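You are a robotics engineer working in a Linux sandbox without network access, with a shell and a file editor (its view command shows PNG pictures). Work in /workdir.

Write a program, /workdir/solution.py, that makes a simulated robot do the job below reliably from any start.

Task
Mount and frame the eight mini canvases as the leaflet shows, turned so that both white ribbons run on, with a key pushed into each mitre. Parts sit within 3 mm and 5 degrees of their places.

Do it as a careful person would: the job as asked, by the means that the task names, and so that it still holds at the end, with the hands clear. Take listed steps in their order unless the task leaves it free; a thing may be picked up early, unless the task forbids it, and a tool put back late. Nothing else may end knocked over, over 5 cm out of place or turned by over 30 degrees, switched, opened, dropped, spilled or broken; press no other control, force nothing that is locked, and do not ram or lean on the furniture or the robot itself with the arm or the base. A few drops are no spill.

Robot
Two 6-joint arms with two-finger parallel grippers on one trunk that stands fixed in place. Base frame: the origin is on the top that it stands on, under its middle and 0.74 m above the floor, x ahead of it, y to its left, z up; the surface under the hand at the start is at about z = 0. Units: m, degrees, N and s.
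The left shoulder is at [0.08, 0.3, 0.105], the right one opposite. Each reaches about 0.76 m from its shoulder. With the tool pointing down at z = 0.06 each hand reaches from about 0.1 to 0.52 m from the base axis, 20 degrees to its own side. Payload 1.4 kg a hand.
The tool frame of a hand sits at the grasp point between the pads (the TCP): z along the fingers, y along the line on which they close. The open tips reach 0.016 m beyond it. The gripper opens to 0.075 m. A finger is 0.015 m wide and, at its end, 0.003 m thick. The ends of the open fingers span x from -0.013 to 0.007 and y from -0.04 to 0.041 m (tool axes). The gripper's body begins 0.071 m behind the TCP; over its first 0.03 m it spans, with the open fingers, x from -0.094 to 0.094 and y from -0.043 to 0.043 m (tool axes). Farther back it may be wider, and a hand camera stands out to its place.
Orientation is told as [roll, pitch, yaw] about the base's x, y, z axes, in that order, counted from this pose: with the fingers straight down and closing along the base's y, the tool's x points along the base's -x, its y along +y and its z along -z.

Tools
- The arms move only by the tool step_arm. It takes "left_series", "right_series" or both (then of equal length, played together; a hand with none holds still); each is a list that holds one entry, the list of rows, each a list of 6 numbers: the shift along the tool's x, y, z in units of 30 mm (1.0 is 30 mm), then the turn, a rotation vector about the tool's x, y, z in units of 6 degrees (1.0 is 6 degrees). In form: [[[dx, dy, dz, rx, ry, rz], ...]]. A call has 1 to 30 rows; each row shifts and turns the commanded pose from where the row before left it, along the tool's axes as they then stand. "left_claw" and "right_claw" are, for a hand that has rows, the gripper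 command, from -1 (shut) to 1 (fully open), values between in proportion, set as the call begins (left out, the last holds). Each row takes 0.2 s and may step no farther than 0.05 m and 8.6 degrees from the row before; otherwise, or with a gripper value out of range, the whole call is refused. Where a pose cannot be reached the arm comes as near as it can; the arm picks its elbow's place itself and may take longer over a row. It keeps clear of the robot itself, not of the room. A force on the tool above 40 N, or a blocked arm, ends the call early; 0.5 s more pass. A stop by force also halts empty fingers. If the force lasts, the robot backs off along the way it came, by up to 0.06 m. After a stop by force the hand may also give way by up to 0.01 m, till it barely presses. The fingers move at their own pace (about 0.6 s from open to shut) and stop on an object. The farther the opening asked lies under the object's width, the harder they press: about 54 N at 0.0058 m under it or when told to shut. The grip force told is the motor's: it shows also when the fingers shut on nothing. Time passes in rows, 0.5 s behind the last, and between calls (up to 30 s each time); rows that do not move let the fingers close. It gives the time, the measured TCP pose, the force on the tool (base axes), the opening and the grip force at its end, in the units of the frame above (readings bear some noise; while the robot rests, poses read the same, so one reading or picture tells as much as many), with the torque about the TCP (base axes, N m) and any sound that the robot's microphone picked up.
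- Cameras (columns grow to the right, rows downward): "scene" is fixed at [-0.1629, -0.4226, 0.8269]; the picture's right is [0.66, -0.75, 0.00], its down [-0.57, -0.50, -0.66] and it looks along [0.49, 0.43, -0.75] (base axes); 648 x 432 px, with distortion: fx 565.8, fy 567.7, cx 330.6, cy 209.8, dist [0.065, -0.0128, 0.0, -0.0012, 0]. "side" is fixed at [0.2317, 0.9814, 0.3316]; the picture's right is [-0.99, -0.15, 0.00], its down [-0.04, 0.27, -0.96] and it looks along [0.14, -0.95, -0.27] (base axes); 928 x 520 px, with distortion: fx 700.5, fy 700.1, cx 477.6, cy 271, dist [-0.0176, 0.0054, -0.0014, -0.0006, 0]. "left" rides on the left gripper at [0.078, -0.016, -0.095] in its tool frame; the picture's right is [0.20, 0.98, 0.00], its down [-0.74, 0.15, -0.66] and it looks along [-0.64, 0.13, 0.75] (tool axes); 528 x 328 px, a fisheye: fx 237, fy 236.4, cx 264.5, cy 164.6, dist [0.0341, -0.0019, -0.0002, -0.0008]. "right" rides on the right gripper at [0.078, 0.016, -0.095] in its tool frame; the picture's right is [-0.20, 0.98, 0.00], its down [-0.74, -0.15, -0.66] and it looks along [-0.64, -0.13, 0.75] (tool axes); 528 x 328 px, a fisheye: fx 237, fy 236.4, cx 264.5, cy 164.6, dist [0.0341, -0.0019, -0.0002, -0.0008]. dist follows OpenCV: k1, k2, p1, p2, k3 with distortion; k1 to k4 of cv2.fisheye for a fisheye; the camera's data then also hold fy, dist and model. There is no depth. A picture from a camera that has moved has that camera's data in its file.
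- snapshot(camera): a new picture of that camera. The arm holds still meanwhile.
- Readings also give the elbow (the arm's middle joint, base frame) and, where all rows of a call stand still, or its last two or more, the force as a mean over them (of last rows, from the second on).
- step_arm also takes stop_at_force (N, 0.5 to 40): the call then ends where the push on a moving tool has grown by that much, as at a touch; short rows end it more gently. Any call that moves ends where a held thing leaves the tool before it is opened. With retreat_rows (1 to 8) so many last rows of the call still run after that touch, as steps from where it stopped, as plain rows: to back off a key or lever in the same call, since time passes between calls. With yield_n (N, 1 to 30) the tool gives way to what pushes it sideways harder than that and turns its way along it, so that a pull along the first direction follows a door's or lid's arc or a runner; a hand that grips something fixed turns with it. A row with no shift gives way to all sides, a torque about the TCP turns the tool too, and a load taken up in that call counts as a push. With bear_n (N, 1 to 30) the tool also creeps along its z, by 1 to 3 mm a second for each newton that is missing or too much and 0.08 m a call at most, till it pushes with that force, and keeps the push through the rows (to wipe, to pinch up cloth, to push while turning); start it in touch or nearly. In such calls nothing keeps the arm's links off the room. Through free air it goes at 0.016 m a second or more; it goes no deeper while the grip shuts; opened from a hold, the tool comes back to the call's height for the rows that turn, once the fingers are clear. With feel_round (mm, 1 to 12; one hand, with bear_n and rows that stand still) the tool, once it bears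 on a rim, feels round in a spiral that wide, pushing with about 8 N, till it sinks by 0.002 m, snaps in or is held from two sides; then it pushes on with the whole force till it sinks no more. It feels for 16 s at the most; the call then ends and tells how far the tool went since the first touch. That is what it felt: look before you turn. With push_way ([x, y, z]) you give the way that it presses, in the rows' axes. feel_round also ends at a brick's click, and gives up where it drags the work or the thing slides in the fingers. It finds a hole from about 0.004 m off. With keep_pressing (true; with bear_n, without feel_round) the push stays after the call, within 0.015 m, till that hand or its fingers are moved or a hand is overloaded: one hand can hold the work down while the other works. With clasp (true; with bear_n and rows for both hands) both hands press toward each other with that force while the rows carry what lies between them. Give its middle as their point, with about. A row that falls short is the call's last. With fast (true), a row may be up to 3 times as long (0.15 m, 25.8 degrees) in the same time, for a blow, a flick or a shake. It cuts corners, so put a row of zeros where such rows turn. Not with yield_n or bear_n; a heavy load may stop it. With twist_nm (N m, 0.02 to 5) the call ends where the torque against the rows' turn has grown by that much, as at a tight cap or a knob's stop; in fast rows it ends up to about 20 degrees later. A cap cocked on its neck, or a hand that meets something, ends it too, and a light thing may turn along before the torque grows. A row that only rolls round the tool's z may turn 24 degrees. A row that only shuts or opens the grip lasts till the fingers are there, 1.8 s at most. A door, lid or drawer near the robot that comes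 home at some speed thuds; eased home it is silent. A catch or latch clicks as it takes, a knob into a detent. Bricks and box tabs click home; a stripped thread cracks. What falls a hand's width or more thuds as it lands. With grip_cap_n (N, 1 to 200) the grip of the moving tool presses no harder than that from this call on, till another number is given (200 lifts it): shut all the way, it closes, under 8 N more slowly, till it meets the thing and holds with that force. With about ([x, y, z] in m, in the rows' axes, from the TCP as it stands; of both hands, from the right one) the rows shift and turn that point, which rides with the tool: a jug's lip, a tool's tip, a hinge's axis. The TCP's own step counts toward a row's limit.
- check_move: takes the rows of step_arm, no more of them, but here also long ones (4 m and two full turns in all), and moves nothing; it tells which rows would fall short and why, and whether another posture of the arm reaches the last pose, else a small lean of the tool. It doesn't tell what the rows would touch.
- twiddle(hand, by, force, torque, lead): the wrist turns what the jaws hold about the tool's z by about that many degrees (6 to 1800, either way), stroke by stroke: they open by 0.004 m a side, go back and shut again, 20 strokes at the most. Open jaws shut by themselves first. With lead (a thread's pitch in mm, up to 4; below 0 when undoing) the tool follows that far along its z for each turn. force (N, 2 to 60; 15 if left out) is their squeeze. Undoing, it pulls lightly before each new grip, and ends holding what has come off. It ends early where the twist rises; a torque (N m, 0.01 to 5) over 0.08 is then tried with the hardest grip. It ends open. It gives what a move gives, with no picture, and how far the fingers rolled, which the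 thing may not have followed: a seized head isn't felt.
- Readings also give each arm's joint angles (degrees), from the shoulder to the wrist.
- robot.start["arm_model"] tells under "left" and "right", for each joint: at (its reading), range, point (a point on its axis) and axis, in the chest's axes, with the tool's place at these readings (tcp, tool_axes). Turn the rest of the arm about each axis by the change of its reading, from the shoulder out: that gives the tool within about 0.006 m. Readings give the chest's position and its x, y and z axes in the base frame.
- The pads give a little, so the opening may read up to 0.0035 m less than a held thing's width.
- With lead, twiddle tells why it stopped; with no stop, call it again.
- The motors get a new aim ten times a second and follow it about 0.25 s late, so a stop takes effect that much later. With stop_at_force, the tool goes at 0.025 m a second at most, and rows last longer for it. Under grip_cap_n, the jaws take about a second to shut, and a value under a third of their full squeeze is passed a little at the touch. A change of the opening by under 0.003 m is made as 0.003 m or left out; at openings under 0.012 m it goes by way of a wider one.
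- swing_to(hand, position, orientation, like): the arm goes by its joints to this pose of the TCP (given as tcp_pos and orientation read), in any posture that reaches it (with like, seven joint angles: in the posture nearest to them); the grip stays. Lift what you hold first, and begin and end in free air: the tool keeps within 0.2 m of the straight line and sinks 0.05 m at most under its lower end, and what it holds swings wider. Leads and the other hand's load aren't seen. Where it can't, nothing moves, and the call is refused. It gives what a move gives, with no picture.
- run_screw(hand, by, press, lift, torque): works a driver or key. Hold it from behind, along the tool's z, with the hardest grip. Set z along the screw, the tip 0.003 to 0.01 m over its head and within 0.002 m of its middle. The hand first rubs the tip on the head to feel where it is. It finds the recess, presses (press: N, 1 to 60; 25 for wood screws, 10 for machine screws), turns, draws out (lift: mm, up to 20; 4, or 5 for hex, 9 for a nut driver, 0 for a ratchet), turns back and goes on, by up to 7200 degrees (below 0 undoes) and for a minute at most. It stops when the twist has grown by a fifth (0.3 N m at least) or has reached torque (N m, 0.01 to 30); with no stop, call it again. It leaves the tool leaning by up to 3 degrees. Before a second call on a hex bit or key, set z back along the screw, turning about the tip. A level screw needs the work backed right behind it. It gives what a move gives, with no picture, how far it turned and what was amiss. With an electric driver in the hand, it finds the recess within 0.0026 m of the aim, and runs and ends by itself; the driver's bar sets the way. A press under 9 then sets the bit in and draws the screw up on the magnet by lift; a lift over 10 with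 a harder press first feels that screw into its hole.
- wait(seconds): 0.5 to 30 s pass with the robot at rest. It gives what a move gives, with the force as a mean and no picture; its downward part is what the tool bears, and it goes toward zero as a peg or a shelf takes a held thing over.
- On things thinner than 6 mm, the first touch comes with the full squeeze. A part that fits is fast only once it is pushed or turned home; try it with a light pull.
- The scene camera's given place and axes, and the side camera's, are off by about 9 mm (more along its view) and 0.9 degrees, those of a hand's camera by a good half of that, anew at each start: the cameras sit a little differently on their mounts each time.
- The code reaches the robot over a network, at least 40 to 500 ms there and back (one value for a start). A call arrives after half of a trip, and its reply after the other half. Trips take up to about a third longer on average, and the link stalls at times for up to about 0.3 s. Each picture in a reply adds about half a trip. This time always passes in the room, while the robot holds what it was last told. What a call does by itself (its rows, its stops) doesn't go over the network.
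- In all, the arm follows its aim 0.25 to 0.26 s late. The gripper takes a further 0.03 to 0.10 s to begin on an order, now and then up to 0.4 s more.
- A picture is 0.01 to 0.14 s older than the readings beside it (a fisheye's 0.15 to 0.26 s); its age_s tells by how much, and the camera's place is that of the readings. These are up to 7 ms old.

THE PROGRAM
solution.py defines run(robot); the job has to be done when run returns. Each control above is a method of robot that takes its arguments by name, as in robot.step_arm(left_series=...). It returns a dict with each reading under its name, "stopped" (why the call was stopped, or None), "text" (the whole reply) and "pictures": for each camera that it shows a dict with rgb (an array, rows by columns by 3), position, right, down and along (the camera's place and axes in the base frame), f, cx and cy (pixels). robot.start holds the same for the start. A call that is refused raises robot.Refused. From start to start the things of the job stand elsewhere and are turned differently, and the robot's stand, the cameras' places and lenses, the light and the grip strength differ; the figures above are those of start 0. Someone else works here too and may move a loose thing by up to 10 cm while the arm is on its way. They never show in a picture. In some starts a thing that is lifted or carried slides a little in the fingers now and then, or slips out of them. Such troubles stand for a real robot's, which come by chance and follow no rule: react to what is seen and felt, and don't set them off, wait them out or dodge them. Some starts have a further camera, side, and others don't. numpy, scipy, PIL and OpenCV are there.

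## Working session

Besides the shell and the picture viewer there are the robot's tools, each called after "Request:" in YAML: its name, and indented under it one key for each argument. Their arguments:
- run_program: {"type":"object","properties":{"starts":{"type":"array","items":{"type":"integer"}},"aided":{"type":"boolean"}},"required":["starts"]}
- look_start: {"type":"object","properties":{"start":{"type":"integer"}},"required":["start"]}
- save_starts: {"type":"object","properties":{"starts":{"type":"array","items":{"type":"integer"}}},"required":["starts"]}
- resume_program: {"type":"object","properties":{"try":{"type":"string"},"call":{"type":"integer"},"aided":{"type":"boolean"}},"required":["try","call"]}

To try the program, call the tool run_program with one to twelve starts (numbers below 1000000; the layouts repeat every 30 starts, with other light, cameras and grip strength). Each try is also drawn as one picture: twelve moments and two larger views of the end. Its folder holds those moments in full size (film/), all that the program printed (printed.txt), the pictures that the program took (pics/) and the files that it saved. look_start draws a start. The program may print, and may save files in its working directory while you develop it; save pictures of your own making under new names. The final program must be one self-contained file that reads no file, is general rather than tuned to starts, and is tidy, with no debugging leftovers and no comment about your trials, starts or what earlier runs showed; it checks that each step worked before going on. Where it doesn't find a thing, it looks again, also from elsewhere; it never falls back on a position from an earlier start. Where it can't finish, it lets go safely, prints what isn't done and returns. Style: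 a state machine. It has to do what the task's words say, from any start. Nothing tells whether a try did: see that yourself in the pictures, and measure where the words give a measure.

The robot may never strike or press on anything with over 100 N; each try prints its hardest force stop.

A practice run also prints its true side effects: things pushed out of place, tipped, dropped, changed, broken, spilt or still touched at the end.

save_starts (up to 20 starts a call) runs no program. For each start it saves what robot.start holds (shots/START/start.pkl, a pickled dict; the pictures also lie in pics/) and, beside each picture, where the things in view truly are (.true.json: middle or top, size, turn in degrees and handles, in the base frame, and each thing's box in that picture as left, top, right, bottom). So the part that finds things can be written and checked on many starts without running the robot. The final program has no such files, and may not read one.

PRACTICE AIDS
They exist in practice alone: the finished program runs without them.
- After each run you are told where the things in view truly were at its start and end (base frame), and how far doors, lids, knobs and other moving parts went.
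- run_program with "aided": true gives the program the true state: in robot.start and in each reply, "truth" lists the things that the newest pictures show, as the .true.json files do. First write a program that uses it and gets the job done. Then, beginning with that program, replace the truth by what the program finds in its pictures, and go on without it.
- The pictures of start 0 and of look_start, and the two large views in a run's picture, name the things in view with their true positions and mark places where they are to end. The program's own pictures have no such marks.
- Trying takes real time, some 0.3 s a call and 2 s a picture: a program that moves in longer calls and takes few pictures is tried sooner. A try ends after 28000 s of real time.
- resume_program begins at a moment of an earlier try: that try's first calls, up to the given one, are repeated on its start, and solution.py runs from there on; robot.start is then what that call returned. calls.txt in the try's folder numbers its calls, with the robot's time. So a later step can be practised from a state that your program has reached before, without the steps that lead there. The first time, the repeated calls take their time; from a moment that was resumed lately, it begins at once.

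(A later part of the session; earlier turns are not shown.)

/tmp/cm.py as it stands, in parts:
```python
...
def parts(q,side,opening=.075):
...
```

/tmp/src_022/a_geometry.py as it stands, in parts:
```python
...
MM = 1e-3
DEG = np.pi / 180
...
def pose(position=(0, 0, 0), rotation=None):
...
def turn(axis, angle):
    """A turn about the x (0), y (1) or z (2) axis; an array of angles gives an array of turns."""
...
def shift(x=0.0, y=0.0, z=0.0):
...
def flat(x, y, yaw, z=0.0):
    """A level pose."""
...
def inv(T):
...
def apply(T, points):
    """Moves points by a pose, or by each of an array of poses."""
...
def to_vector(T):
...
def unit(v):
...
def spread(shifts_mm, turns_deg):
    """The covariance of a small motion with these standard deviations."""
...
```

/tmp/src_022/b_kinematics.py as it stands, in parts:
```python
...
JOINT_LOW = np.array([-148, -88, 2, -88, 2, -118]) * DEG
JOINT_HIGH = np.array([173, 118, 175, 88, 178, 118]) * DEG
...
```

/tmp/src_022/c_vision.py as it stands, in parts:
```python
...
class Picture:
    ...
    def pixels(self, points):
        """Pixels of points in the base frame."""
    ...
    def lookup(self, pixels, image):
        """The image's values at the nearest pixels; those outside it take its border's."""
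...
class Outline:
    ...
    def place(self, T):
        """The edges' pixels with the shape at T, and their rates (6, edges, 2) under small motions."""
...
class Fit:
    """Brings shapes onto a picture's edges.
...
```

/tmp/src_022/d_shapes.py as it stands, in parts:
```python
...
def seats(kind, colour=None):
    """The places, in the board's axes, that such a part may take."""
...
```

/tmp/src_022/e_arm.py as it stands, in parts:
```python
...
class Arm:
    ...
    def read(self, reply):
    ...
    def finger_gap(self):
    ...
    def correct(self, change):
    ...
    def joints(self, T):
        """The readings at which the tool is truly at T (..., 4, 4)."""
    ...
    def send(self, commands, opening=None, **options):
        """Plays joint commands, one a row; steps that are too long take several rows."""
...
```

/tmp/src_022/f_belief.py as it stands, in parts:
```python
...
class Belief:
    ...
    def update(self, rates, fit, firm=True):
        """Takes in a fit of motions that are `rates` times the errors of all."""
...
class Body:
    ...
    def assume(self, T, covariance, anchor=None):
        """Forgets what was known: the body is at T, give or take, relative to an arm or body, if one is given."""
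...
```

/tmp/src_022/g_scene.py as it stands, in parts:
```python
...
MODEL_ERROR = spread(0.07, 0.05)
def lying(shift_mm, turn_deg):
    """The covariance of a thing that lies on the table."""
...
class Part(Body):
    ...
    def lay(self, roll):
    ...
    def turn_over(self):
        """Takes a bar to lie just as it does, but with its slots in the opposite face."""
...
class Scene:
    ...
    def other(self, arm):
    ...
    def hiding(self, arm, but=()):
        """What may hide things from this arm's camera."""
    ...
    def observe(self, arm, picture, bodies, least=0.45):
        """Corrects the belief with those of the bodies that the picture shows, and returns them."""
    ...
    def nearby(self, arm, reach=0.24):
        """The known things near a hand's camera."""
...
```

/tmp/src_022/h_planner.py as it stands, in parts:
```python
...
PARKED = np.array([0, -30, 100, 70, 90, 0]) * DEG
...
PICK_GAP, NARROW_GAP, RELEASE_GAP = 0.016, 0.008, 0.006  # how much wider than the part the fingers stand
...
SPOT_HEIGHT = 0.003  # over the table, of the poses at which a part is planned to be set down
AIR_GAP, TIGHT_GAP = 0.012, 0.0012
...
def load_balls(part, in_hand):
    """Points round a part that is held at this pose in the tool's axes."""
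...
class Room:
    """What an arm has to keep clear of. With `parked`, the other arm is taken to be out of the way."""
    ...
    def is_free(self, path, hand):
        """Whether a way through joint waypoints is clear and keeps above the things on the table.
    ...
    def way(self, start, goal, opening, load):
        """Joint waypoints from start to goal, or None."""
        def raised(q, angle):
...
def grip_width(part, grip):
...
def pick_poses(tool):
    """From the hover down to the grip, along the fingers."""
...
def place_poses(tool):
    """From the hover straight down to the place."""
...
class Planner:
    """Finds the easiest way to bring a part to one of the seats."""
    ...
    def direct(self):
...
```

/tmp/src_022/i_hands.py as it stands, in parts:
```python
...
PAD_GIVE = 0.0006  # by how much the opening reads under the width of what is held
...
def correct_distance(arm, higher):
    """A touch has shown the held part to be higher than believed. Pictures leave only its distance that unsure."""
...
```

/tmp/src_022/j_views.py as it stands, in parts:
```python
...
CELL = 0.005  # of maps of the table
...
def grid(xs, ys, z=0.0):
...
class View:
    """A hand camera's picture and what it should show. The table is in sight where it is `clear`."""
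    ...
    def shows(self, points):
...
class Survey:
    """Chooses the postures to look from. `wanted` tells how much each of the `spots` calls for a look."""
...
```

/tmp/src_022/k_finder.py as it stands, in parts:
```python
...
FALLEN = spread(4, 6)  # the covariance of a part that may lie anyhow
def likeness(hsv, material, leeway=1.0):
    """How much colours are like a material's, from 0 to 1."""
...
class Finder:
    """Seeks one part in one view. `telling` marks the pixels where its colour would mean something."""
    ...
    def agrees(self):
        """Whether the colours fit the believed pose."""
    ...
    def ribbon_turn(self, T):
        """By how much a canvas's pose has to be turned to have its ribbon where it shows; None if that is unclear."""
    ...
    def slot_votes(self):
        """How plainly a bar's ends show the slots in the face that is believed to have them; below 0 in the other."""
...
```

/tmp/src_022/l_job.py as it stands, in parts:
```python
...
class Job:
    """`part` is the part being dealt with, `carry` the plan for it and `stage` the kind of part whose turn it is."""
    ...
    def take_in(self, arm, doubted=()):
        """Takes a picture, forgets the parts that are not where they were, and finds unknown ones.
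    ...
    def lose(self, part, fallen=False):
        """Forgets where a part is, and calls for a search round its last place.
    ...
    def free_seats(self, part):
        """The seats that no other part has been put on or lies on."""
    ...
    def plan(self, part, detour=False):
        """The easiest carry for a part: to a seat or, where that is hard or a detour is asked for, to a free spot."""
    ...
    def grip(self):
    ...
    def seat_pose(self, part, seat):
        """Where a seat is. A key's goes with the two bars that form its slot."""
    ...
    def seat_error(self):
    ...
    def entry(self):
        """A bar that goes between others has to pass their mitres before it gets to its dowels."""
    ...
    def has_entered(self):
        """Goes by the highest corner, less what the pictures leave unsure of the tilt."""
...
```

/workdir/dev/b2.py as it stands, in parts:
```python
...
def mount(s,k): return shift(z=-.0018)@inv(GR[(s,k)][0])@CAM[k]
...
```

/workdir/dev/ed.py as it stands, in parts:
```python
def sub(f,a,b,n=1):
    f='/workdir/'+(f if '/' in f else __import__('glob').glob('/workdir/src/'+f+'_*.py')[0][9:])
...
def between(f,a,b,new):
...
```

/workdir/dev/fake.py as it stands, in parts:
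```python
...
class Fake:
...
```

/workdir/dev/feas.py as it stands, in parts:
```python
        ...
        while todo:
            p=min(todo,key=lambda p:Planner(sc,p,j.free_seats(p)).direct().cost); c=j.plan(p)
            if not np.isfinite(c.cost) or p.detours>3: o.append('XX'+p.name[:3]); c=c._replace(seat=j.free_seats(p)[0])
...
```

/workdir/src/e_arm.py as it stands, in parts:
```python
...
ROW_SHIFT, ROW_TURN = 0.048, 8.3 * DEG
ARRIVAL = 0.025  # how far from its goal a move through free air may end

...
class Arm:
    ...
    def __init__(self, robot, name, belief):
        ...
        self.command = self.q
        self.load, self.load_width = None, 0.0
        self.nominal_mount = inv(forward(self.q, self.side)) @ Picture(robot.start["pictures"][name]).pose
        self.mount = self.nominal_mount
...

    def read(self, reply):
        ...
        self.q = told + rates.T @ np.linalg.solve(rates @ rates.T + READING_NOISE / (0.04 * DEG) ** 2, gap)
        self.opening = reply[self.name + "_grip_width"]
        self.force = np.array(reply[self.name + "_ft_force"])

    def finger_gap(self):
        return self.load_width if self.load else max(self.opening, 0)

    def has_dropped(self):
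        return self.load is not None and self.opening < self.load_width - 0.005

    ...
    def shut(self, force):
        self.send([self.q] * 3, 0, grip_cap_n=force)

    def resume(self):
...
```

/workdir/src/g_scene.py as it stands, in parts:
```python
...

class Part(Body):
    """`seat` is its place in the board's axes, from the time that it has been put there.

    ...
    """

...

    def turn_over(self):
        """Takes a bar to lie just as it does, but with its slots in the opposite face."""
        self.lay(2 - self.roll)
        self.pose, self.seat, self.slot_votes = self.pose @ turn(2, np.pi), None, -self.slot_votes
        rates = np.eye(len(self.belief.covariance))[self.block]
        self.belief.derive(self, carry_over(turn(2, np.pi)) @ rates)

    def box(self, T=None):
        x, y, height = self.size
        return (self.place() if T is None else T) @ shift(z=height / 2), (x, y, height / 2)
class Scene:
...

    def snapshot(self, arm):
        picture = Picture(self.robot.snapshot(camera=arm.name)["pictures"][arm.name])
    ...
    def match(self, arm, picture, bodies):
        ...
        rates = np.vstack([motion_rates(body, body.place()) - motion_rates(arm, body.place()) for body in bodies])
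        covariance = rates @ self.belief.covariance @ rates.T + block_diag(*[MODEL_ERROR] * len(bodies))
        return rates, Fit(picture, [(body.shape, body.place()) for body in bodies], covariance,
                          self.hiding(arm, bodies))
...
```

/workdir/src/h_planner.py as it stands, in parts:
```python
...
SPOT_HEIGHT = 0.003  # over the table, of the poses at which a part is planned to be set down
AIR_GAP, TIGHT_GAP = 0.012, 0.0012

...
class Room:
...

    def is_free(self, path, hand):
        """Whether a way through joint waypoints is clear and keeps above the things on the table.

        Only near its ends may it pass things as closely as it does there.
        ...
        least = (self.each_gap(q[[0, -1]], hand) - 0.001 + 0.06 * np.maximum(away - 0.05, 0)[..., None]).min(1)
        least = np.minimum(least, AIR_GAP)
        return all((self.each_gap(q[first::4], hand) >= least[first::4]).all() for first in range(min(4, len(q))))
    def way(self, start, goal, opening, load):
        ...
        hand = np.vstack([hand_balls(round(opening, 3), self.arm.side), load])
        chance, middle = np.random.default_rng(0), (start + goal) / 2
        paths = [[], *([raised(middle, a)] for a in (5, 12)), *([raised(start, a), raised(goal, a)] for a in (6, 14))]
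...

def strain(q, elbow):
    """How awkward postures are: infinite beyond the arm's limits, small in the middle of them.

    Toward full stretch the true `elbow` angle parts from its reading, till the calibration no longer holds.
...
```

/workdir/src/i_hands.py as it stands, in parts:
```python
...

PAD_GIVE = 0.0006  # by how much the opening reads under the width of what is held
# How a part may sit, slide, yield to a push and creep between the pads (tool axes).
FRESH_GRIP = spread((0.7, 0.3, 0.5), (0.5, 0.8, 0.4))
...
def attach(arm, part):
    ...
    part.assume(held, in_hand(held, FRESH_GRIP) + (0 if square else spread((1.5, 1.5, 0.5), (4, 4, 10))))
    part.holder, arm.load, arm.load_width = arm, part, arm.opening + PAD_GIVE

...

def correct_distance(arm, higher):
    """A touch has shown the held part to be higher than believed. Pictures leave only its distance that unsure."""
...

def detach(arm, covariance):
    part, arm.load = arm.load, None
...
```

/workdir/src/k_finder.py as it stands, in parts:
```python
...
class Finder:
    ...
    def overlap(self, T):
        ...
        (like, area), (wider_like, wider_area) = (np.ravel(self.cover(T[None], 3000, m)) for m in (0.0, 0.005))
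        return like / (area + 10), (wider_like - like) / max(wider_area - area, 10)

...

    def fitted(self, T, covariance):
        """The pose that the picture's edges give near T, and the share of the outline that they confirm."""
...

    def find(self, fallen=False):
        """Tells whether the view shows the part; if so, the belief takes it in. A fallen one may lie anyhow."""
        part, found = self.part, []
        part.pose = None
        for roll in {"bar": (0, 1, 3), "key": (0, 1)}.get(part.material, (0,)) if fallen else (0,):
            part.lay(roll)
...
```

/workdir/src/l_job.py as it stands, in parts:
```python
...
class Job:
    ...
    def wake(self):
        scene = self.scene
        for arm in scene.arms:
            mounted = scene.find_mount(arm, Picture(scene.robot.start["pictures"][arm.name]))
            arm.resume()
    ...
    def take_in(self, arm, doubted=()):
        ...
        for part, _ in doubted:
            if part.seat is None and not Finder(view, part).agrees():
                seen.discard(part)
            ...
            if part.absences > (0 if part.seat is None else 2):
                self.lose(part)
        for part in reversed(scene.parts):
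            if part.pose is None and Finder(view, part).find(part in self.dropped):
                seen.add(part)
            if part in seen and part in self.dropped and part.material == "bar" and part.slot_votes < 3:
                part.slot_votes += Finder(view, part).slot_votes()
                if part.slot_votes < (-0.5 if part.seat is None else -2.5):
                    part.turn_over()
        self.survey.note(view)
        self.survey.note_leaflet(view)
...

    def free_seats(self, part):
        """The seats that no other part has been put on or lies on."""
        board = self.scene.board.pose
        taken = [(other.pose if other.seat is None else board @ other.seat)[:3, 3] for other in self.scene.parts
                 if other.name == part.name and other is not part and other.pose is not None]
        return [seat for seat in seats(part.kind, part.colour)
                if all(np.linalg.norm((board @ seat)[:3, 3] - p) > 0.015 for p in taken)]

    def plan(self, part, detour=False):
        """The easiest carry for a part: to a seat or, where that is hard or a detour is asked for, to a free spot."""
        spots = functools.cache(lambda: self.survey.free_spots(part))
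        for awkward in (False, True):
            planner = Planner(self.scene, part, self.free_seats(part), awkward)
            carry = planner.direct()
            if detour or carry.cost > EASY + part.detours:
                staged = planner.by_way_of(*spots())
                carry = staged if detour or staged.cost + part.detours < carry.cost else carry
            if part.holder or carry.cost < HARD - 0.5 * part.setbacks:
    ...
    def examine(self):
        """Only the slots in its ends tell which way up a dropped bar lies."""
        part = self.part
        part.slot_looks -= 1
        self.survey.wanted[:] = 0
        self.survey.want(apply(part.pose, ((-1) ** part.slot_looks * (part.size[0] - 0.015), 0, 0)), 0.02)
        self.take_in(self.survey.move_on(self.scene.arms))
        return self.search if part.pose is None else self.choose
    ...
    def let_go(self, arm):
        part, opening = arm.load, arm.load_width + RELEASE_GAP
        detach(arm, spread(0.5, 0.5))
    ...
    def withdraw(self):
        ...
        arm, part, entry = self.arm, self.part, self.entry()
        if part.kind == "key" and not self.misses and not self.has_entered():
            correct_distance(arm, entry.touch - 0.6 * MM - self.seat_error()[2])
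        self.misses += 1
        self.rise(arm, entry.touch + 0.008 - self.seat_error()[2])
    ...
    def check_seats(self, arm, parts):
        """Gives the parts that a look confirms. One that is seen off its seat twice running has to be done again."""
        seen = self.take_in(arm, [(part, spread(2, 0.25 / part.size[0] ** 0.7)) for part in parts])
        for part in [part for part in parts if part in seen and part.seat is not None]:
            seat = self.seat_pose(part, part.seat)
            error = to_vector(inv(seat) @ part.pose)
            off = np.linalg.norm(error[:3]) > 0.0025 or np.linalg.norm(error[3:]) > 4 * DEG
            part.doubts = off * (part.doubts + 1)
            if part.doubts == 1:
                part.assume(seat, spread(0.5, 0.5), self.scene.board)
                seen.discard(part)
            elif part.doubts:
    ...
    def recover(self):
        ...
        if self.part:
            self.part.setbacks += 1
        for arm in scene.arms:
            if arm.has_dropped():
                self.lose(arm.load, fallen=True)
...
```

View /workdir/v/a.png

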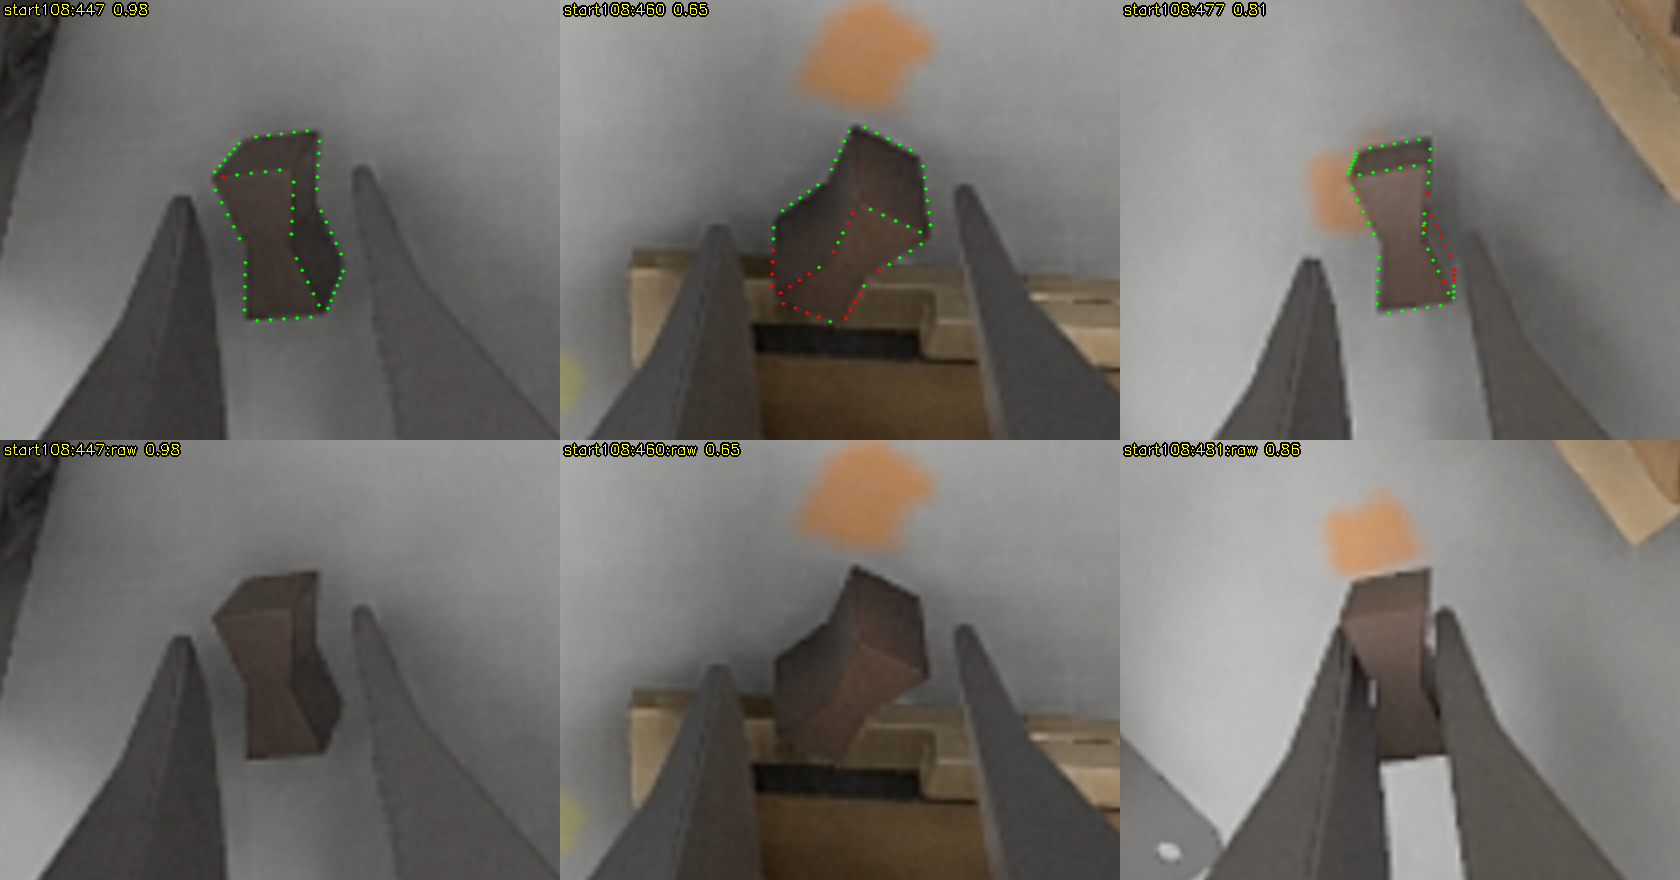

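```bash
cd /workdir/dev; export OMP_NUM_THREADS=1 OPENBLAS_NUM_THREADS=1; cat > /tmp/m3.py <<'E'
import sys,time; sys.path.insert(0,'/workdir/dev')
from snap import *
from vis import *
g=load(); globals().update(g); np.set_printoptions(precision=2,suppress=True,linewidth=200)
def score(sc,arm,pic,part,T):
    fit=Fit(pic,[(part.shape,T)],FALLEN/4,sc.hiding(arm,[part]))
    if not fit.outlines: return 0,0
    ends=abs(fit.outlines[0].points[:,0])>part.size[0]-.03
    m=(abs(fit.errors[0])<1)[ends]
    return int(m.sum()),len(m)
for tag in sys.argv[1:]:
    M=Moments(g,tag); out=[]
    for c in sorted(M.S):
        if M.S[c]['stack'][0]!='take_in' or c>int(os.environ.get('TO',420)) or c<int(os.environ.get('FROM',230)): continue
        sc,arm,pic,part,st=M.at(c); seen=sc.observe(arm,pic,sc.nearby(arm,.3))
        for p in seen:
            if getattr(p,'material','')=='bar':
                a,b=[score(sc,arm,pic,p,p.pose@turn(2,x)) for x in (0,np.pi)]
                out.append('%d%s%s:%d/%d-%d/%d'%(c,p.name[0],'*' if p.seat is not None else '',*a,*b))
    print(tag,' '.join(out))
E
python /tmp/m3.py 022_start103 & python /tmp/m3.py 022_start71; wait
```

```text
022_start103 232s:48/51-8/55 234s:52/52-12/56 266l:44/48-3/51 266s:100/102-9/93 271l:23/27-7/12 276l:41/48-6/38 276l:0/0-0/0 280l:29/38-8/38 280l:0/0-0/0 297l:45/51-9/43 299l:43/45-6/34 299l:31/36-5/43 299s:31/31-6/26 302l:44/48-9/43 302l:52/52-20/48 304s:40/42-7/40 306s:71/82-5/84 310s:52/52-3/44 312l:30/39-4/27 312s:22/23-12/22 316l:52/52-18/48 319l:12/43-44/48 319l:51/52-19/48 323l:0/0-0/0 323l:19/19-5/7 344l*:6/38-36/37 344l:1/1-4/6 347l*:0/0-0/0 347l:32/38-11/43 349l*:0/0-0/0 349l:0/0-0/0 364l*:8/14-5/11 364l*:39/45-10/42 366l*:7/29-30/33 366l*:0/0-0/0 369l*:10/36-45/48 369s:47/48-2/48 371s:48/59-2/57
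022_start71 233l:38/43-7/48 235l:16/17-6/36 238l:40/48-8/38 240l:0/0-0/0 259l*:36/45-8/38 261l*:46/46-5/25 261s:45/51-2/41 263l*:45/51-3/38 263s:18/19-1/28 265s:42/42-9/37 271s:0/0-0/0 276l*:33/33-9/39 278l*:38/42-6/39 280s:89/93-8/80 282s:20/20-9/16 284l*:84/86-17/89 288l*:29/33-3/38 288s:42/42-3/33 290l*:40/52-2/32 290s:63/65-8/68 292s:48/48-2/40 294s:21/21-9/28 319l*:42/44-7/39 319s:78/79-3/81 323l:33/38-9/48 323l*:15/15-1/19 327l:22/27-15/29 327l*:0/0-0/0 342l*:37/38-5/38 342l*:38/40-7/42 344l*:6/6-1/22 344l*:87/89-11/84 344s:73/74-7/63 347l*:49/51-2/54 347l*:37/40-7/39 347s:51/55-8/58 349l*:51/55-14/54 349l*:23/27-19/31 349s:58/71-4/63 364l*:10/12-4/13 364l*:68/70-8/68 364s*:31/53-7/50 367l*:52/52-7/41 367s:50/54-3/52 369l*:42/43-12/43 369s:50/59-4/67 371l*:49/52-8/48 371s:50/59-5/65 382l*:42/43-3/42 385l*:43/44-13/52 385l*:7/7-1/15 385s:29/30-6/31 387l*:44/49-6/43 387s:8/33-5/43 389l*:47/52-8/54 389s:8/38-2/44 407l*:31/35-1/29 407s*:24/30-2/23 409l*:64/70-10/41 409l*:70/70-17/51 409s*:51/54-6/39 412l*:11/11-10/22 412l*:40/42-1/17 412s*:75/76-6/44 414l*:29/34-3/25 414s*:42/43-1/32
```

```bash
cd /workdir/dev; cat > /tmp/e1.py <<'E'
import sys; sys.path.insert(0,'/workdir/dev')
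from ed import *
# arm
sub('e','''        self.load, self.load_width = None, 0.0
''','''        self.load = None
''')
sub('e','''        self.opening = reply[self.name + "_grip_width"]
''','''        self.opening, self.squeeze = reply[self.name + "_grip_width"], reply[self.name + "_gripper_force"]
''')
sub('e','''        return self.load_width if self.load else max(self.opening, 0)
''','''        return max(self.opening, 0) + PAD_GIVE * (self.load is not None)
''')
sub('e','self.opening < self.load_width - 0.005','self.opening < 0.004')
sub('e','''        self.send([self.q] * 3, 0, grip_cap_n=force)
''','''        """Shuts the fingers and waits till they press, also where the part turns between them meanwhile."""
        for _ in range(4):
            with contextlib.suppress(Interrupted):
                self.send([self.q] * 3, 0, grip_cap_n=force)
            if self.squeeze > 6:
                break
''')
sub('e','''ARRIVAL = 0.025''','''PAD_GIVE = 0.0006  # by how much the opening reads under the width of what is held
ARRIVAL = 0.025''')
sub('i','''PAD_GIVE = 0.0006  # by how much the opening reads under the width of what is held
''','')
sub('i','part.holder, arm.load, arm.load_width = arm, part, arm.opening + PAD_GIVE','part.holder, arm.load = arm, part')
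sub('l','part, opening = arm.load, arm.load_width + RELEASE_GAP','part, opening = arm.load, arm.finger_gap() + RELEASE_GAP')
# held key's distance
sub('g','''        covariance = rates @ self.belief.covariance @ rates.T + block_diag(*[MODEL_ERROR] * len(bodies))
''','''        covariance = rates @ self.belief.covariance @ rates.T + block_diag(*map(model_error, bodies))
''')
sub('g','''class Part(Body):''','''def sight_line(part):
    """The direction from a held part to the hand's camera, in the part's axes."""
    return unit(apply(inv(part.pose), part.holder.mount[:3, 3]) - (0, 0, part.size[2] / 2))


def model_error(body):
    """The size that a key seems to have changes too much with the light to tell its distance better than the grip."""
    distance = np.r_[0.005 * sight_line(body), 0, 0, 0] if body.holder and body.kind == "key" else np.zeros(6)
    return MODEL_ERROR + np.outer(distance, distance)


class Part(Body):''')
between('i','def correct_distance','def detach','''def correct_distance(part, higher):
    """A touch has shown a held part to be higher than believed. Pictures leave only its distance that unsure."""
    sight = sight_line(part)
    rate = part.place()[2, :3] @ sight
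    part.correct(np.r_[sight * np.clip(higher, -0.0025, 0.0025) * rate / (rate ** 2 + 0.1), 0, 0, 0])


''')
sub('l','''        if part.kind == "key" and not self.misses and not self.has_entered():
            correct_distance(arm, entry.touch - 0.6 * MM - self.seat_error()[2])
''','''        if part.kind == "key" and self.seat_error()[2] > 0.6 * entry.touch:
            correct_distance(part, entry.touch - 0.3 * MM - self.seat_error()[2])
''')
# seats
between('l','    def free_seats','    def plan(','')
sub('l','self.free_seats(part)','self.scene.free_seats(part)',0)
sub('g','''    def snapshot(self, arm):''','''    def free_seats(self, part):
        """The seats that no other part has been put on or lies on."""
        board = self.board.pose
        taken = [(other.pose if other.seat is None else board @ other.seat)[:3, 3] for other in self.parts
                 if other.name == part.name and other is not part and other.pose is not None]
        return [seat for seat in seats(part.kind, part.colour)
                if all(np.linalg.norm((board @ seat)[:3, 3] - p) > 0.015 for p in taken)]

    def seat_under(self, part, shift_mm, turn_deg):
        """The seat that a part lies on, give or take so much, or None."""
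        for seat in () if part.roll else self.free_seats(part):
            error = to_vector(inv(self.board.pose @ seat) @ part.pose)
            if np.linalg.norm(error[:3]) < shift_mm * MM and np.linalg.norm(error[3:]) < turn_deg * DEG:
                return seat
        return None

    def snapshot(self, arm):''')
sub('l','''            if part.seat is None and not Finder(view, part).agrees():''','''            if scene.seat_under(part, 8, 10) is None and not Finder(view, part).agrees():''')
sub('l','''                self.lose(part)
            return self.search
        change = to_vector''','''                self.lose(part)
            return self.search
        part.seat = scene.seat_under(part, 1.5, 2)
        if part.seat is not None:
            return self.choose
        change = to_vector''')
sub('l','''            seat = self.seat_pose(part, part.seat)
            error = to_vector(inv(seat) @ part.pose)
            off = np.linalg.norm(error[:3]) > 0.0025 or np.linalg.norm(error[3:]) > 4 * DEG
            part.doubts = off * (part.doubts + 1)
            if part.doubts == 1:
                part.assume(seat, spread(0.5, 0.5), self.scene.board)
''','''            part.doubts = (scene.seat_under(part, 2.5, 4) is None) * (part.doubts + 1)
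            if part.doubts == 1:
                part.assume(scene.board.pose @ part.seat, spread(0.5, 0.5), scene.board)
''')
sub('l','''        seen = self.take_in(arm, [(part, spread(2, 0.25 / part.size[0] ** 0.7)) for part in parts])
''','''        scene = self.scene
        seen = self.take_in(arm, [(part, spread(2, 0.25 / part.size[0] ** 0.7)) for part in parts])
''')
# bars end for end
sub('g','''    def turn_over(self):
        """Takes a bar to lie just as it does, but with its slots in the opposite face."""
        self.lay(2 - self.roll)
        self.pose, self.seat, self.slot_votes = self.pose @ turn(2, np.pi), None, -self.slot_votes
''','''    def turn_over(self):
        """Takes a bar to lie just as it does, but with its slots in the opposite face."""
        self.lay(2 - self.roll)
        self.turn_round(-self.slot_votes)

    def turn_round(self, slot_votes=0):
        """Takes a bar to lie where it does, but end for end."""
        self.pose, self.seat, self.slot_votes = self.pose @ turn(2, np.pi), None, slot_votes
''')
sub('l','''                part.slot_votes += Finder(view, part).slot_votes()
                if part.slot_votes < (-0.5 if part.seat is None else -2.5):
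                    part.turn_over()
''','''                Finder(view, part).orient_bar()
''')
sub('k','''    def fitted(self, T, covariance):''','''    def mitre_votes(self):
        """By how many edge points a bar's mitres match better than they would if it lay end for end."""
        part, votes = self.part, 0
        for sign, T in ((1, part.pose), (-1, part.pose @ turn(2, np.pi))):
            fit = Fit(self.picture, [(part.shape, T)], FALLEN / 4, self.scene.hiding(self.view.arm, [part]))
            for outline in fit.outlines.values():
                votes += sign * ((abs(fit.errors[0]) < 1) & (abs(outline.points[:, 0]) > part.size[0] - 0.03)).sum()
        return votes

    def orient_bar(self):
        """Only its mitres and slots tell which way round and which way up a dropped bar lies."""
        part = self.part
        mitres = np.inf if part.roll % 2 else self.mitre_votes()
        if mitres < -12:
            part.turn_round()
        if abs(mitres) > 12:
            part.slot_votes += self.slot_votes()
        if part.slot_votes < (-0.5 if part.seat is None else -2.5):
            part.turn_over()

    def fitted(self, T, covariance):''')
sub('k','''    def find(self, fallen=False):''','''    def on_seats(self):
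        """A fallen part may have slid onto one of its seats, where its silhouette tells little."""
        part, covariance = self.part, spread(1, 1)
        top = grid(*(np.linspace(-0.5, 0.5, 7) * half for half in part.size[:2]), part.size[2]).reshape(-1, 3)
        for seat in self.scene.free_seats(part):
            points = apply(self.scene.board.pose @ seat, top)
            colours = self.picture.lookup(self.picture.pixels(points), self.view.hsv)
            if (self.view.shows(points) * likeness(colours, part.material)).mean() > 0.6:
                T, share = self.fitted(self.scene.board.pose @ seat, covariance)
                if share > 0.7 and (not part.colour or self.ribbon_turn(T) == 0):
                    yield T, covariance, share

    def find(self, fallen=False):''')
sub('k','''        part, found = self.part, []
        part.pose = None
''','''        part = self.part
        part.pose = None
        part.lay(0)
        found = [(share + 0.1, 0, T, covariance) for T, covariance, share in (self.on_seats() if fallen else ())]
''')
sub('k','max(wider_area - area, 10)','max(wider_area - area, 0.2 * area, 10)')
# ways
sub('h','''    def is_free(self, path, hand):
        """Whether a way through joint waypoints is clear and keeps above the things on the table.
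''','''    def is_free(self, path, hand, gap):
        """Whether a way through joint waypoints is clear by the gap and keeps above the things on the table.
''')
sub('h','least = np.minimum(least, AIR_GAP)','least = np.minimum(least, gap)')
between('h','        chance, middle = np.random','\n\ndef strain','''        middle = (start + goal) / 2
        paths = [[], *([raised(middle, a)] for a in (5, 12)), *([raised(start, a), raised(goal, a)] for a in (6, 14))]
        for _ in range(250):
            ends = np.array([start, goal])
            if CHANCE.random() < 0.4:
                ends = start + np.sort(CHANCE.uniform(-0.3, 1.3, (2, 6)).clip(0, 1), 0) * (goal - start)
            ends += CHANCE.random((2, 1)) ** 1.5 * (PARKED - ends) * (0, 1, 1, 1, 1, 0)
            ends += CHANCE.random() * CHANCE.normal(size=(2, 6)) * np.array([20, 10, 13, 13, 8, 33]) * DEG
            paths.append(list(ends) if CHANCE.random() < 0.6 else [ends.mean(0)])
        paths = [np.array([start, *np.clip(np.reshape(vias, (-1, 6)), JOINT_LOW + 3 * DEG, JOINT_HIGH - 3 * DEG), goal])
                 for vias in paths]
        paths.sort(key=length)
        return next((path[1:] for gap in AIR_GAPS for path in paths if self.is_free(path, hand, gap)), None)
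''')
sub('h','AIR_GAP, TIGHT_GAP = 0.012, 0.0012','AIR_GAPS, TIGHT_GAP = (0.012, 0.006), 0.0012  # the second of the gaps on a way is the last resort\nCHANCE = np.random.default_rng(0)')
sub('l','''            self.part.setbacks += 1
        for arm in scene.arms:''','''            self.part.setbacks += 1
            self.misses += 1
        for arm in scene.arms:''')
E
python /tmp/e1.py; grep -n "AIR_GAP\|load_width\|free_seats" ../src/*.py hooks.py feas.py roll.py; sed -i 's/j\.free_seats/sc.free_seats/g' feas.py roll.py
```

```text
../src/g_scene.py:74:    def free_seats(self, part):
../src/g_scene.py:84:        for seat in () if part.roll else self.free_seats(part):
../src/h_planner.py:13:AIR_GAPS, TIGHT_GAP = (0.012, 0.006), 0.0012  # the second of the gaps on a way is the last resort
../src/h_planner.py:180:        return next((path[1:] for gap in AIR_GAPS for path in paths if self.is_free(path, hand, gap)), None)
../src/k_finder.py:220:        for seat in self.scene.free_seats(part):
../src/l_job.py:142:            planner = Planner(self.scene, part, self.scene.free_seats(part), awkward)
../src/l_job.py:162:                                     Planner(self.scene, part, self.scene.free_seats(part)).direct().cost + part.setbacks))
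feas.py:14:            p=min(todo,key=lambda p:Planner(sc,p,j.free_seats(p)).direct().cost); c=j.plan(p)
feas.py:15:            if not np.isfinite(c.cost) or p.detours>3: o.append('XX'+p.name[:3]); c=c._replace(seat=j.free_seats(p)[0])
roll.py:21:        for p in todo: p.lay(0); p.seat=j.free_seats(p)[0]; p.pose=sc.board.pose@p.seat
```

```bash
cd /workdir/dev; export OMP_NUM_THREADS=1 OPENBLAS_NUM_THREADS=1; sed -i 's/j.free_seats/sc.free_seats/' /tmp/w1.py; python /tmp/w1.py | tail -4; cat > /tmp/m4.py <<'E'
import sys,time,collections; sys.path.insert(0,'/workdir/dev')
from snap import *
from vis import *
g=load(); globals().update(g); np.set_printoptions(precision=2,suppress=True,linewidth=200)
for tag in sys.argv[1:]:
    M=Moments(g,tag); cnt=collections.Counter()
    for c in sorted(M.S):
        if M.S[c]['stack'][0]!='take_in' or c<200 or c>int(os.environ.get('TO',550)) or not set(M.S[c]['stack'])&{'inspect','release','search'}: continue
        sc,arm,pic,part,st=M.at(c); seen=sc.observe(arm,pic,sc.nearby(arm,.3))
        for p in sc.parts[6:]:
            T,seat=p.pose,p.seat; p.pose=p.seat=None; cov=sc.belief.covariance.copy()
            v=View(sc,arm,pic); r=list(Finder(v,p).on_seats())
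            if seat is None:
                cnt[p.kind,'empty',len(r)>0]+=1
                if r: print('FALSE',tag,c,p.name,[x[2] for x in r])
            elif p in seen: cnt[p.kind,'seated',any(np.linalg.norm((x[0]-T)[:3,3])<.003 for x in r)]+=1; [print('WRONG',tag,c,p.name,x[2]) for x in r if np.linalg.norm((x[0]-T)[:3,3])>.003]
            p.pose,p.seat=T,seat; sc.belief.covariance=cov
    print(tag,sorted(cnt.items()))
E
python /tmp/m4.py 022_start79 022_start114 & TO=900 python /tmp/m4.py 022_start71 022_start108; wait
```

```text
[[ 1.6  0.6  1.1  1.3  1.6  1.5]
 [ 0.9 -0.1  1.6  1.3  1.6  0.4]
 [ 1.1  0.5  1.2  1.3  1.5  0.3]] 0.8413825035095215
[ -0.2 -30.  100.3  69.8  89.8  -0.1]
WRONG 022_start79 360 long bar 0.9343065693430657
022_start79 [(('canvas', 'empty', False), 4), (('canvas', 'seated', False), 12), (('canvas', 'seated', True), 11), (('key', 'empty', False), 54), (('key', 'seated', False), 1), (('key', 'seated', True), 6), (('long bar', 'empty', False), 13), (('long bar', 'seated', False), 8), (('long bar', 'seated', True), 10), (('short bar', 'empty', False), 19), (('short bar', 'seated', False), 2), (('short bar', 'seated', True), 7)]
022_start114 [(('canvas', 'seated', False), 7), (('canvas', 'seated', True), 13), (('key', 'empty', False), 45), (('key', 'seated', True), 2), (('long bar', 'empty', False), 7), (('long bar', 'seated', False), 4), (('long bar', 'seated', True), 9), (('short bar', 'empty', False), 13), (('short bar', 'seated', False), 1), (('short bar', 'seated', True), 3)]
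022_start71 [(('canvas', 'seated', False), 8), (('canvas', 'seated', True), 31), (('key', 'empty', False), 173), (('key', 'seated', False), 5), (('key', 'seated', True), 9), (('long bar', 'empty', False), 33), (('long bar', 'seated', False), 19), (('long bar', 'seated', True), 24), (('short bar', 'empty', False), 66), (('short bar', 'seated', False), 7), (('short bar', 'seated', True), 13)]
022_start108 [(('canvas', 'seated', False), 8), (('canvas', 'seated', True), 19), (('key', 'empty', False), 52), (('key', 'seated', True), 7), (('long bar', 'empty', False), 9), (('long bar', 'seated', False), 6), (('long bar', 'seated', True), 15), (('short bar', 'empty', False), 17), (('short bar', 'seated', False), 1), (('short bar', 'seated', True), 9)]
```

```bash
cd /workdir/dev; export OMP_NUM_THREADS=1 OPENBLAS_NUM_THREADS=1; cat > ways.py <<'E'
"""ways.py layouts... : plans the whole job on true places and checks every way"""
from fake import *
import time
g=load(); globals().update(g)
for s in (map(int,sys.argv[1:]) if sys.argv[1:] else range(30)):
    R=Fake(s); j=Job(R); sc=j.scene; sc.board.assume(flat(.271 if s==23 else .321,BY[s],0),lying(10,1)); sc.leaflet_places=(LEAF.get(s,0)+np.array([-3,3]))*MM; fill(g,sc,s); o=[]; t=time.time()
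    for a in sc.arms: a.q=PARKED.copy()
    j.survey=sv=Survey.__new__(Survey); sv.scene=sc; sv.map=grid(np.arange(-0.05, 0.75, CELL), np.arange(-0.9, 0.9, CELL)); sv.bare=sv.map[...,1]<BY[s]+.6
    n=0; worst=0
    def go(arm,goal,opening,load,what):
        global n,worst
        t=time.time(); p=Room(sc,arm).way(arm.q,goal,opening,load); n+=1; t=time.time()-t; worst=max(worst,t)
        if p is None: o.append('NOWAY '+what+str((arm.q/DEG).round())+str((goal/DEG).round()))
        elif t>1.2: o.append('slow %s %.1f'%(what,t))
        arm.q=goal
    none=np.zeros((0,4))
    for kind in ('canvas','long bar','short bar','key'):
        todo=[p for p in sc.parts if p.kind==kind and p.pose is not None]
        while todo:
            p=min(todo,key=lambda p:Planner(sc,p,sc.free_seats(p)).direct().cost); c=j.plan(p)
            if not np.isfinite(c.cost) or p.detours>3: o.append('XX'+p.name[:3]); c=c._replace(seat=sc.free_seats(p)[0])
            else:
                arm=c.arm; w=float(grip_width(p,c.grip))
                if abs(sc.other(arm).q-PARKED).max()>.1: go(sc.other(arm),PARKED,.03,none,'park')
                go(arm,arm.joints(pick_poses(p.pose@c.grip)[0]),w+.008,none,'to '+p.name)
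                q=arm.joints(shift(z=.05)@p.pose@c.grip); arm.q=arm.q if np.isnan(q).any() else q
                T=p.pose; p.pose=None; go(arm,arm.joints(place_poses(c.goal@c.grip)[0]),w,load_balls(p,inv(c.grip)),'with '+p.name)
            if c.seat is None: p.pose=shift(z=-SPOT_HEIGHT)@c.goal; p.detours+=1
            else: p.seat=c.seat; p.pose=sc.board.pose@p.seat; todo.remove(p)
    print(s,n,' '.join(o),'%.0fs'%(time.time()-t),flush=True)
E
timeout 570 python ways.py 0 2 4 6 8 10 12 14 16 18 20 22 24 26 28 > /tmp/wa.txt 2>&1 & timeout 570 python ways.py 1 3 5 7 9 11 13 15 17 19 21 23 25 27 29 > /tmp/wb.txt 2>&1; wait; cat /tmp/wa.txt /tmp/wb.txt
```

```text
0 48  9s
2 53  13s
4 47  10s
6 39  5s
8 38  5s
10 40  4s
12 48  10s
14 44  6s
16 46  9s
18 44  6s
20 46  11s
22 40  6s
24 48  10s
26 50  9s
28 55  11s
1 48  8s
3 46  9s
5 38  11s
7 44  8s
9 47  8s
11 38  6s
13 50  10s
15 49  8s
17 42  8s
19 51  10s
21 43  6s
23 42 slow to orange canvas 1.4 slow with orange canvas 1.3 10s
25 46  9s
27 51  8s
29 38  7s
```

```bash
cd /workdir/dev; cat build.py; cat harness.py; cat > rolltest.py <<'E'
# dev only: tips some parts over first, forgets them, and then does bars and keys only
_oc,_osd,_ocs,_olay=Job.choose,Job.set_down,Job.check_seats,Part.lay
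def _lay(p,roll):
    if getattr(p,'_fake',None) is not None:
        roll,p._fake,p._tipped=p._true+roll-p._fake,None,roll!=p._fake
    _olay(p,roll)
Part.lay=_lay
def choose(j):
    sc=j.scene
    if not hasattr(j,'_script'):
        def easy(kind): return sorted([p for p in sc.parts if p.kind==kind and p.pose is not None],key=lambda p:np.linalg.norm(p.pose[:2,3]-(.3,sc.board.pose[1,3])))
        n=int(abs(sc.board.pose[1,3])*20+.5)
        j._script=[[easy('short bar')[0],1+n%2],[easy('long bar')[0],2-n%2],[easy('key')[0],1],[easy('key')[1],1]]; j._done=[]
        for p in sc.parts[:8]:
            if p.pose is None: p.assume(flat(3,3,0),lying(1,1))
            p.seat=inv(sc.board.pose)@p.pose
        j.stage='long bar'
    while j._script:
        p=j._script[0][0]
        if getattr(p,'_tipped',False): p._tipped=False; j._script[0][1]-=1; LOG('TIPPED',p.name,p.roll,_P(p.pose))
        if j._script[0][1]==0 or p.pose is None or p.setbacks>3:
            j._done.append(j._script.pop(0)[0]); p._fake=None
            if not j._script:
                for p in j._done:
                    p.setbacks=p.detours=0; LOG('FORGET',p.name,p.roll,_P(p.pose))
                    if p.pose is not None: j.lose(p,fallen=True)
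                return j.search
            continue
        if getattr(p,'_fake',None) is None:
            p._true=p.roll; p.roll=p._fake=2 if p.roll==0 else 4-p.roll
        j.part=p; j.carry=j.plan(p)
        if np.isfinite(j.carry.cost): return j.approach
        p.setbacks=9
    return _oc(j)
Job.choose=choose
Job.check_seats=lambda j,arm,parts:_ocs(j,arm,[p for p in parts if p.kind!='canvas'])|{p for p in parts if p.kind=='canvas'}
E
```

```text
"""build.py [experiment.py] : solution.py = src + harness (+ experiment); build.py final : src only"""
import sys,glob,pickle,json
sys.path.insert(0,'/workdir/dev')
src=''.join(open(f).read().rstrip('\n')+'\n\n\n' for f in sorted(glob.glob('/workdir/src/*.py'))).rstrip('\n')+'\n'
if sys.argv[1:]!=['final']:
    if len(sys.argv)>1:
        from layouts import layout,BY
        tab={}
        for s in range(30):
            st=pickle.load(open(f'/workdir/shots/{s}/start.pkl','rb'))
            tab[tuple(st['pictures']['scene']['position'])]=(s,BY[s],[(t['name'].replace(' mini','').replace(' frame','').replace('bow-tie ',''),*t['centre'][:2],t['yaw']) for t in layout(s)])
        src+='\nTABLE='+repr(tab)+'\n'+open('/workdir/dev/xcommon.py').read()+open(sys.argv[1]).read()
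    else: src+='\n_main=run\n'+open('/workdir/dev/hooks.py').read()
    src+=open('/workdir/dev/harness.py').read()
open('/workdir/solution.py','w').write(src); compile(src,'solution.py','exec')
import pickle as _pk, time as _tm, traceback as _tb
class _Rec:
    def __init__(s, robot):
        s.robot, s.start, s.Refused, s.n, s.t = robot, robot.start, robot.Refused, 0, 0
        s.f = open('rec.pkl', 'wb') if getattr(robot, 'replay', 0) is not True else None
        s.put(('start', {}, robot.start))
    def put(s, e):
        if s.f is None: return
        name, kw, r = e
        if isinstance(r, dict) and r.get('pictures'):
            r = dict(r, pictures={k: dict(p, rgb=cv2.imencode('.png', np.ascontiguousarray(p['rgb']))[1].tobytes()) for k, p in r['pictures'].items()})
        _pk.dump((name, kw, r), s.f); s.f.flush()
    def __getattr__(s, name):
        def call(**kw):
            s.n += 1
            try: r = getattr(s.robot, name)(**kw)
            except s.Refused as e:
                s.put((name, kw, str(e))); LOG('REFUSED', name, str(e)[:200]); raise
            s.put((name, kw, r)); s.t = r.get('time_s', s.t)
            for k in r:
                if 'leant' in k: LOG('ALARM', k)
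            return r
        return call
_R = None; _out = None
def LOG(*a):
    global _out
    line = '[%d %.0fs] ' % (_R.n, _R.t) + ' '.join(str(x) for x in a)
    if getattr(_R.robot, 'replay', 0) is True: print(line); return
    _out = _out or open('out.txt', 'w')
    _out.write(line + '\n'); _out.flush()
def MMD(v): return np.array2string(np.asarray(v) * np.repeat([1e3, 1 / DEG], 3), precision=2, suppress_small=True, floatmode='fixed', separator=' ')
def run(robot):
    global _R
    _R = _Rec(robot)
    try: _main(_R)
    except Exception:
        LOG(_tb.format_exc()); print(_tb.format_exc()[-300:])
```

```bash
cd /workdir/dev; python - <<'E'
from ed import *
sub('dev/build.py',"    if len(sys.argv)>1:\n","    if sys.argv[1:] and sys.argv[1][0]=='+': src+='\\n_main=run\\n'+open('/workdir/dev/'+sys.argv[1][1:]).read()+open('/workdir/dev/hooks.py').read()\n    elif len(sys.argv)>1:\n")
open('hooks.py','a').write("_wrap(Finder,'mitre_votes',lambda s,r,dt: r and LOG('   mitres',s.part.name,r))\n")
E
python build.py +rolltest.py; cp -r ../src /tmp/src_023
```

```text
(no output)
```

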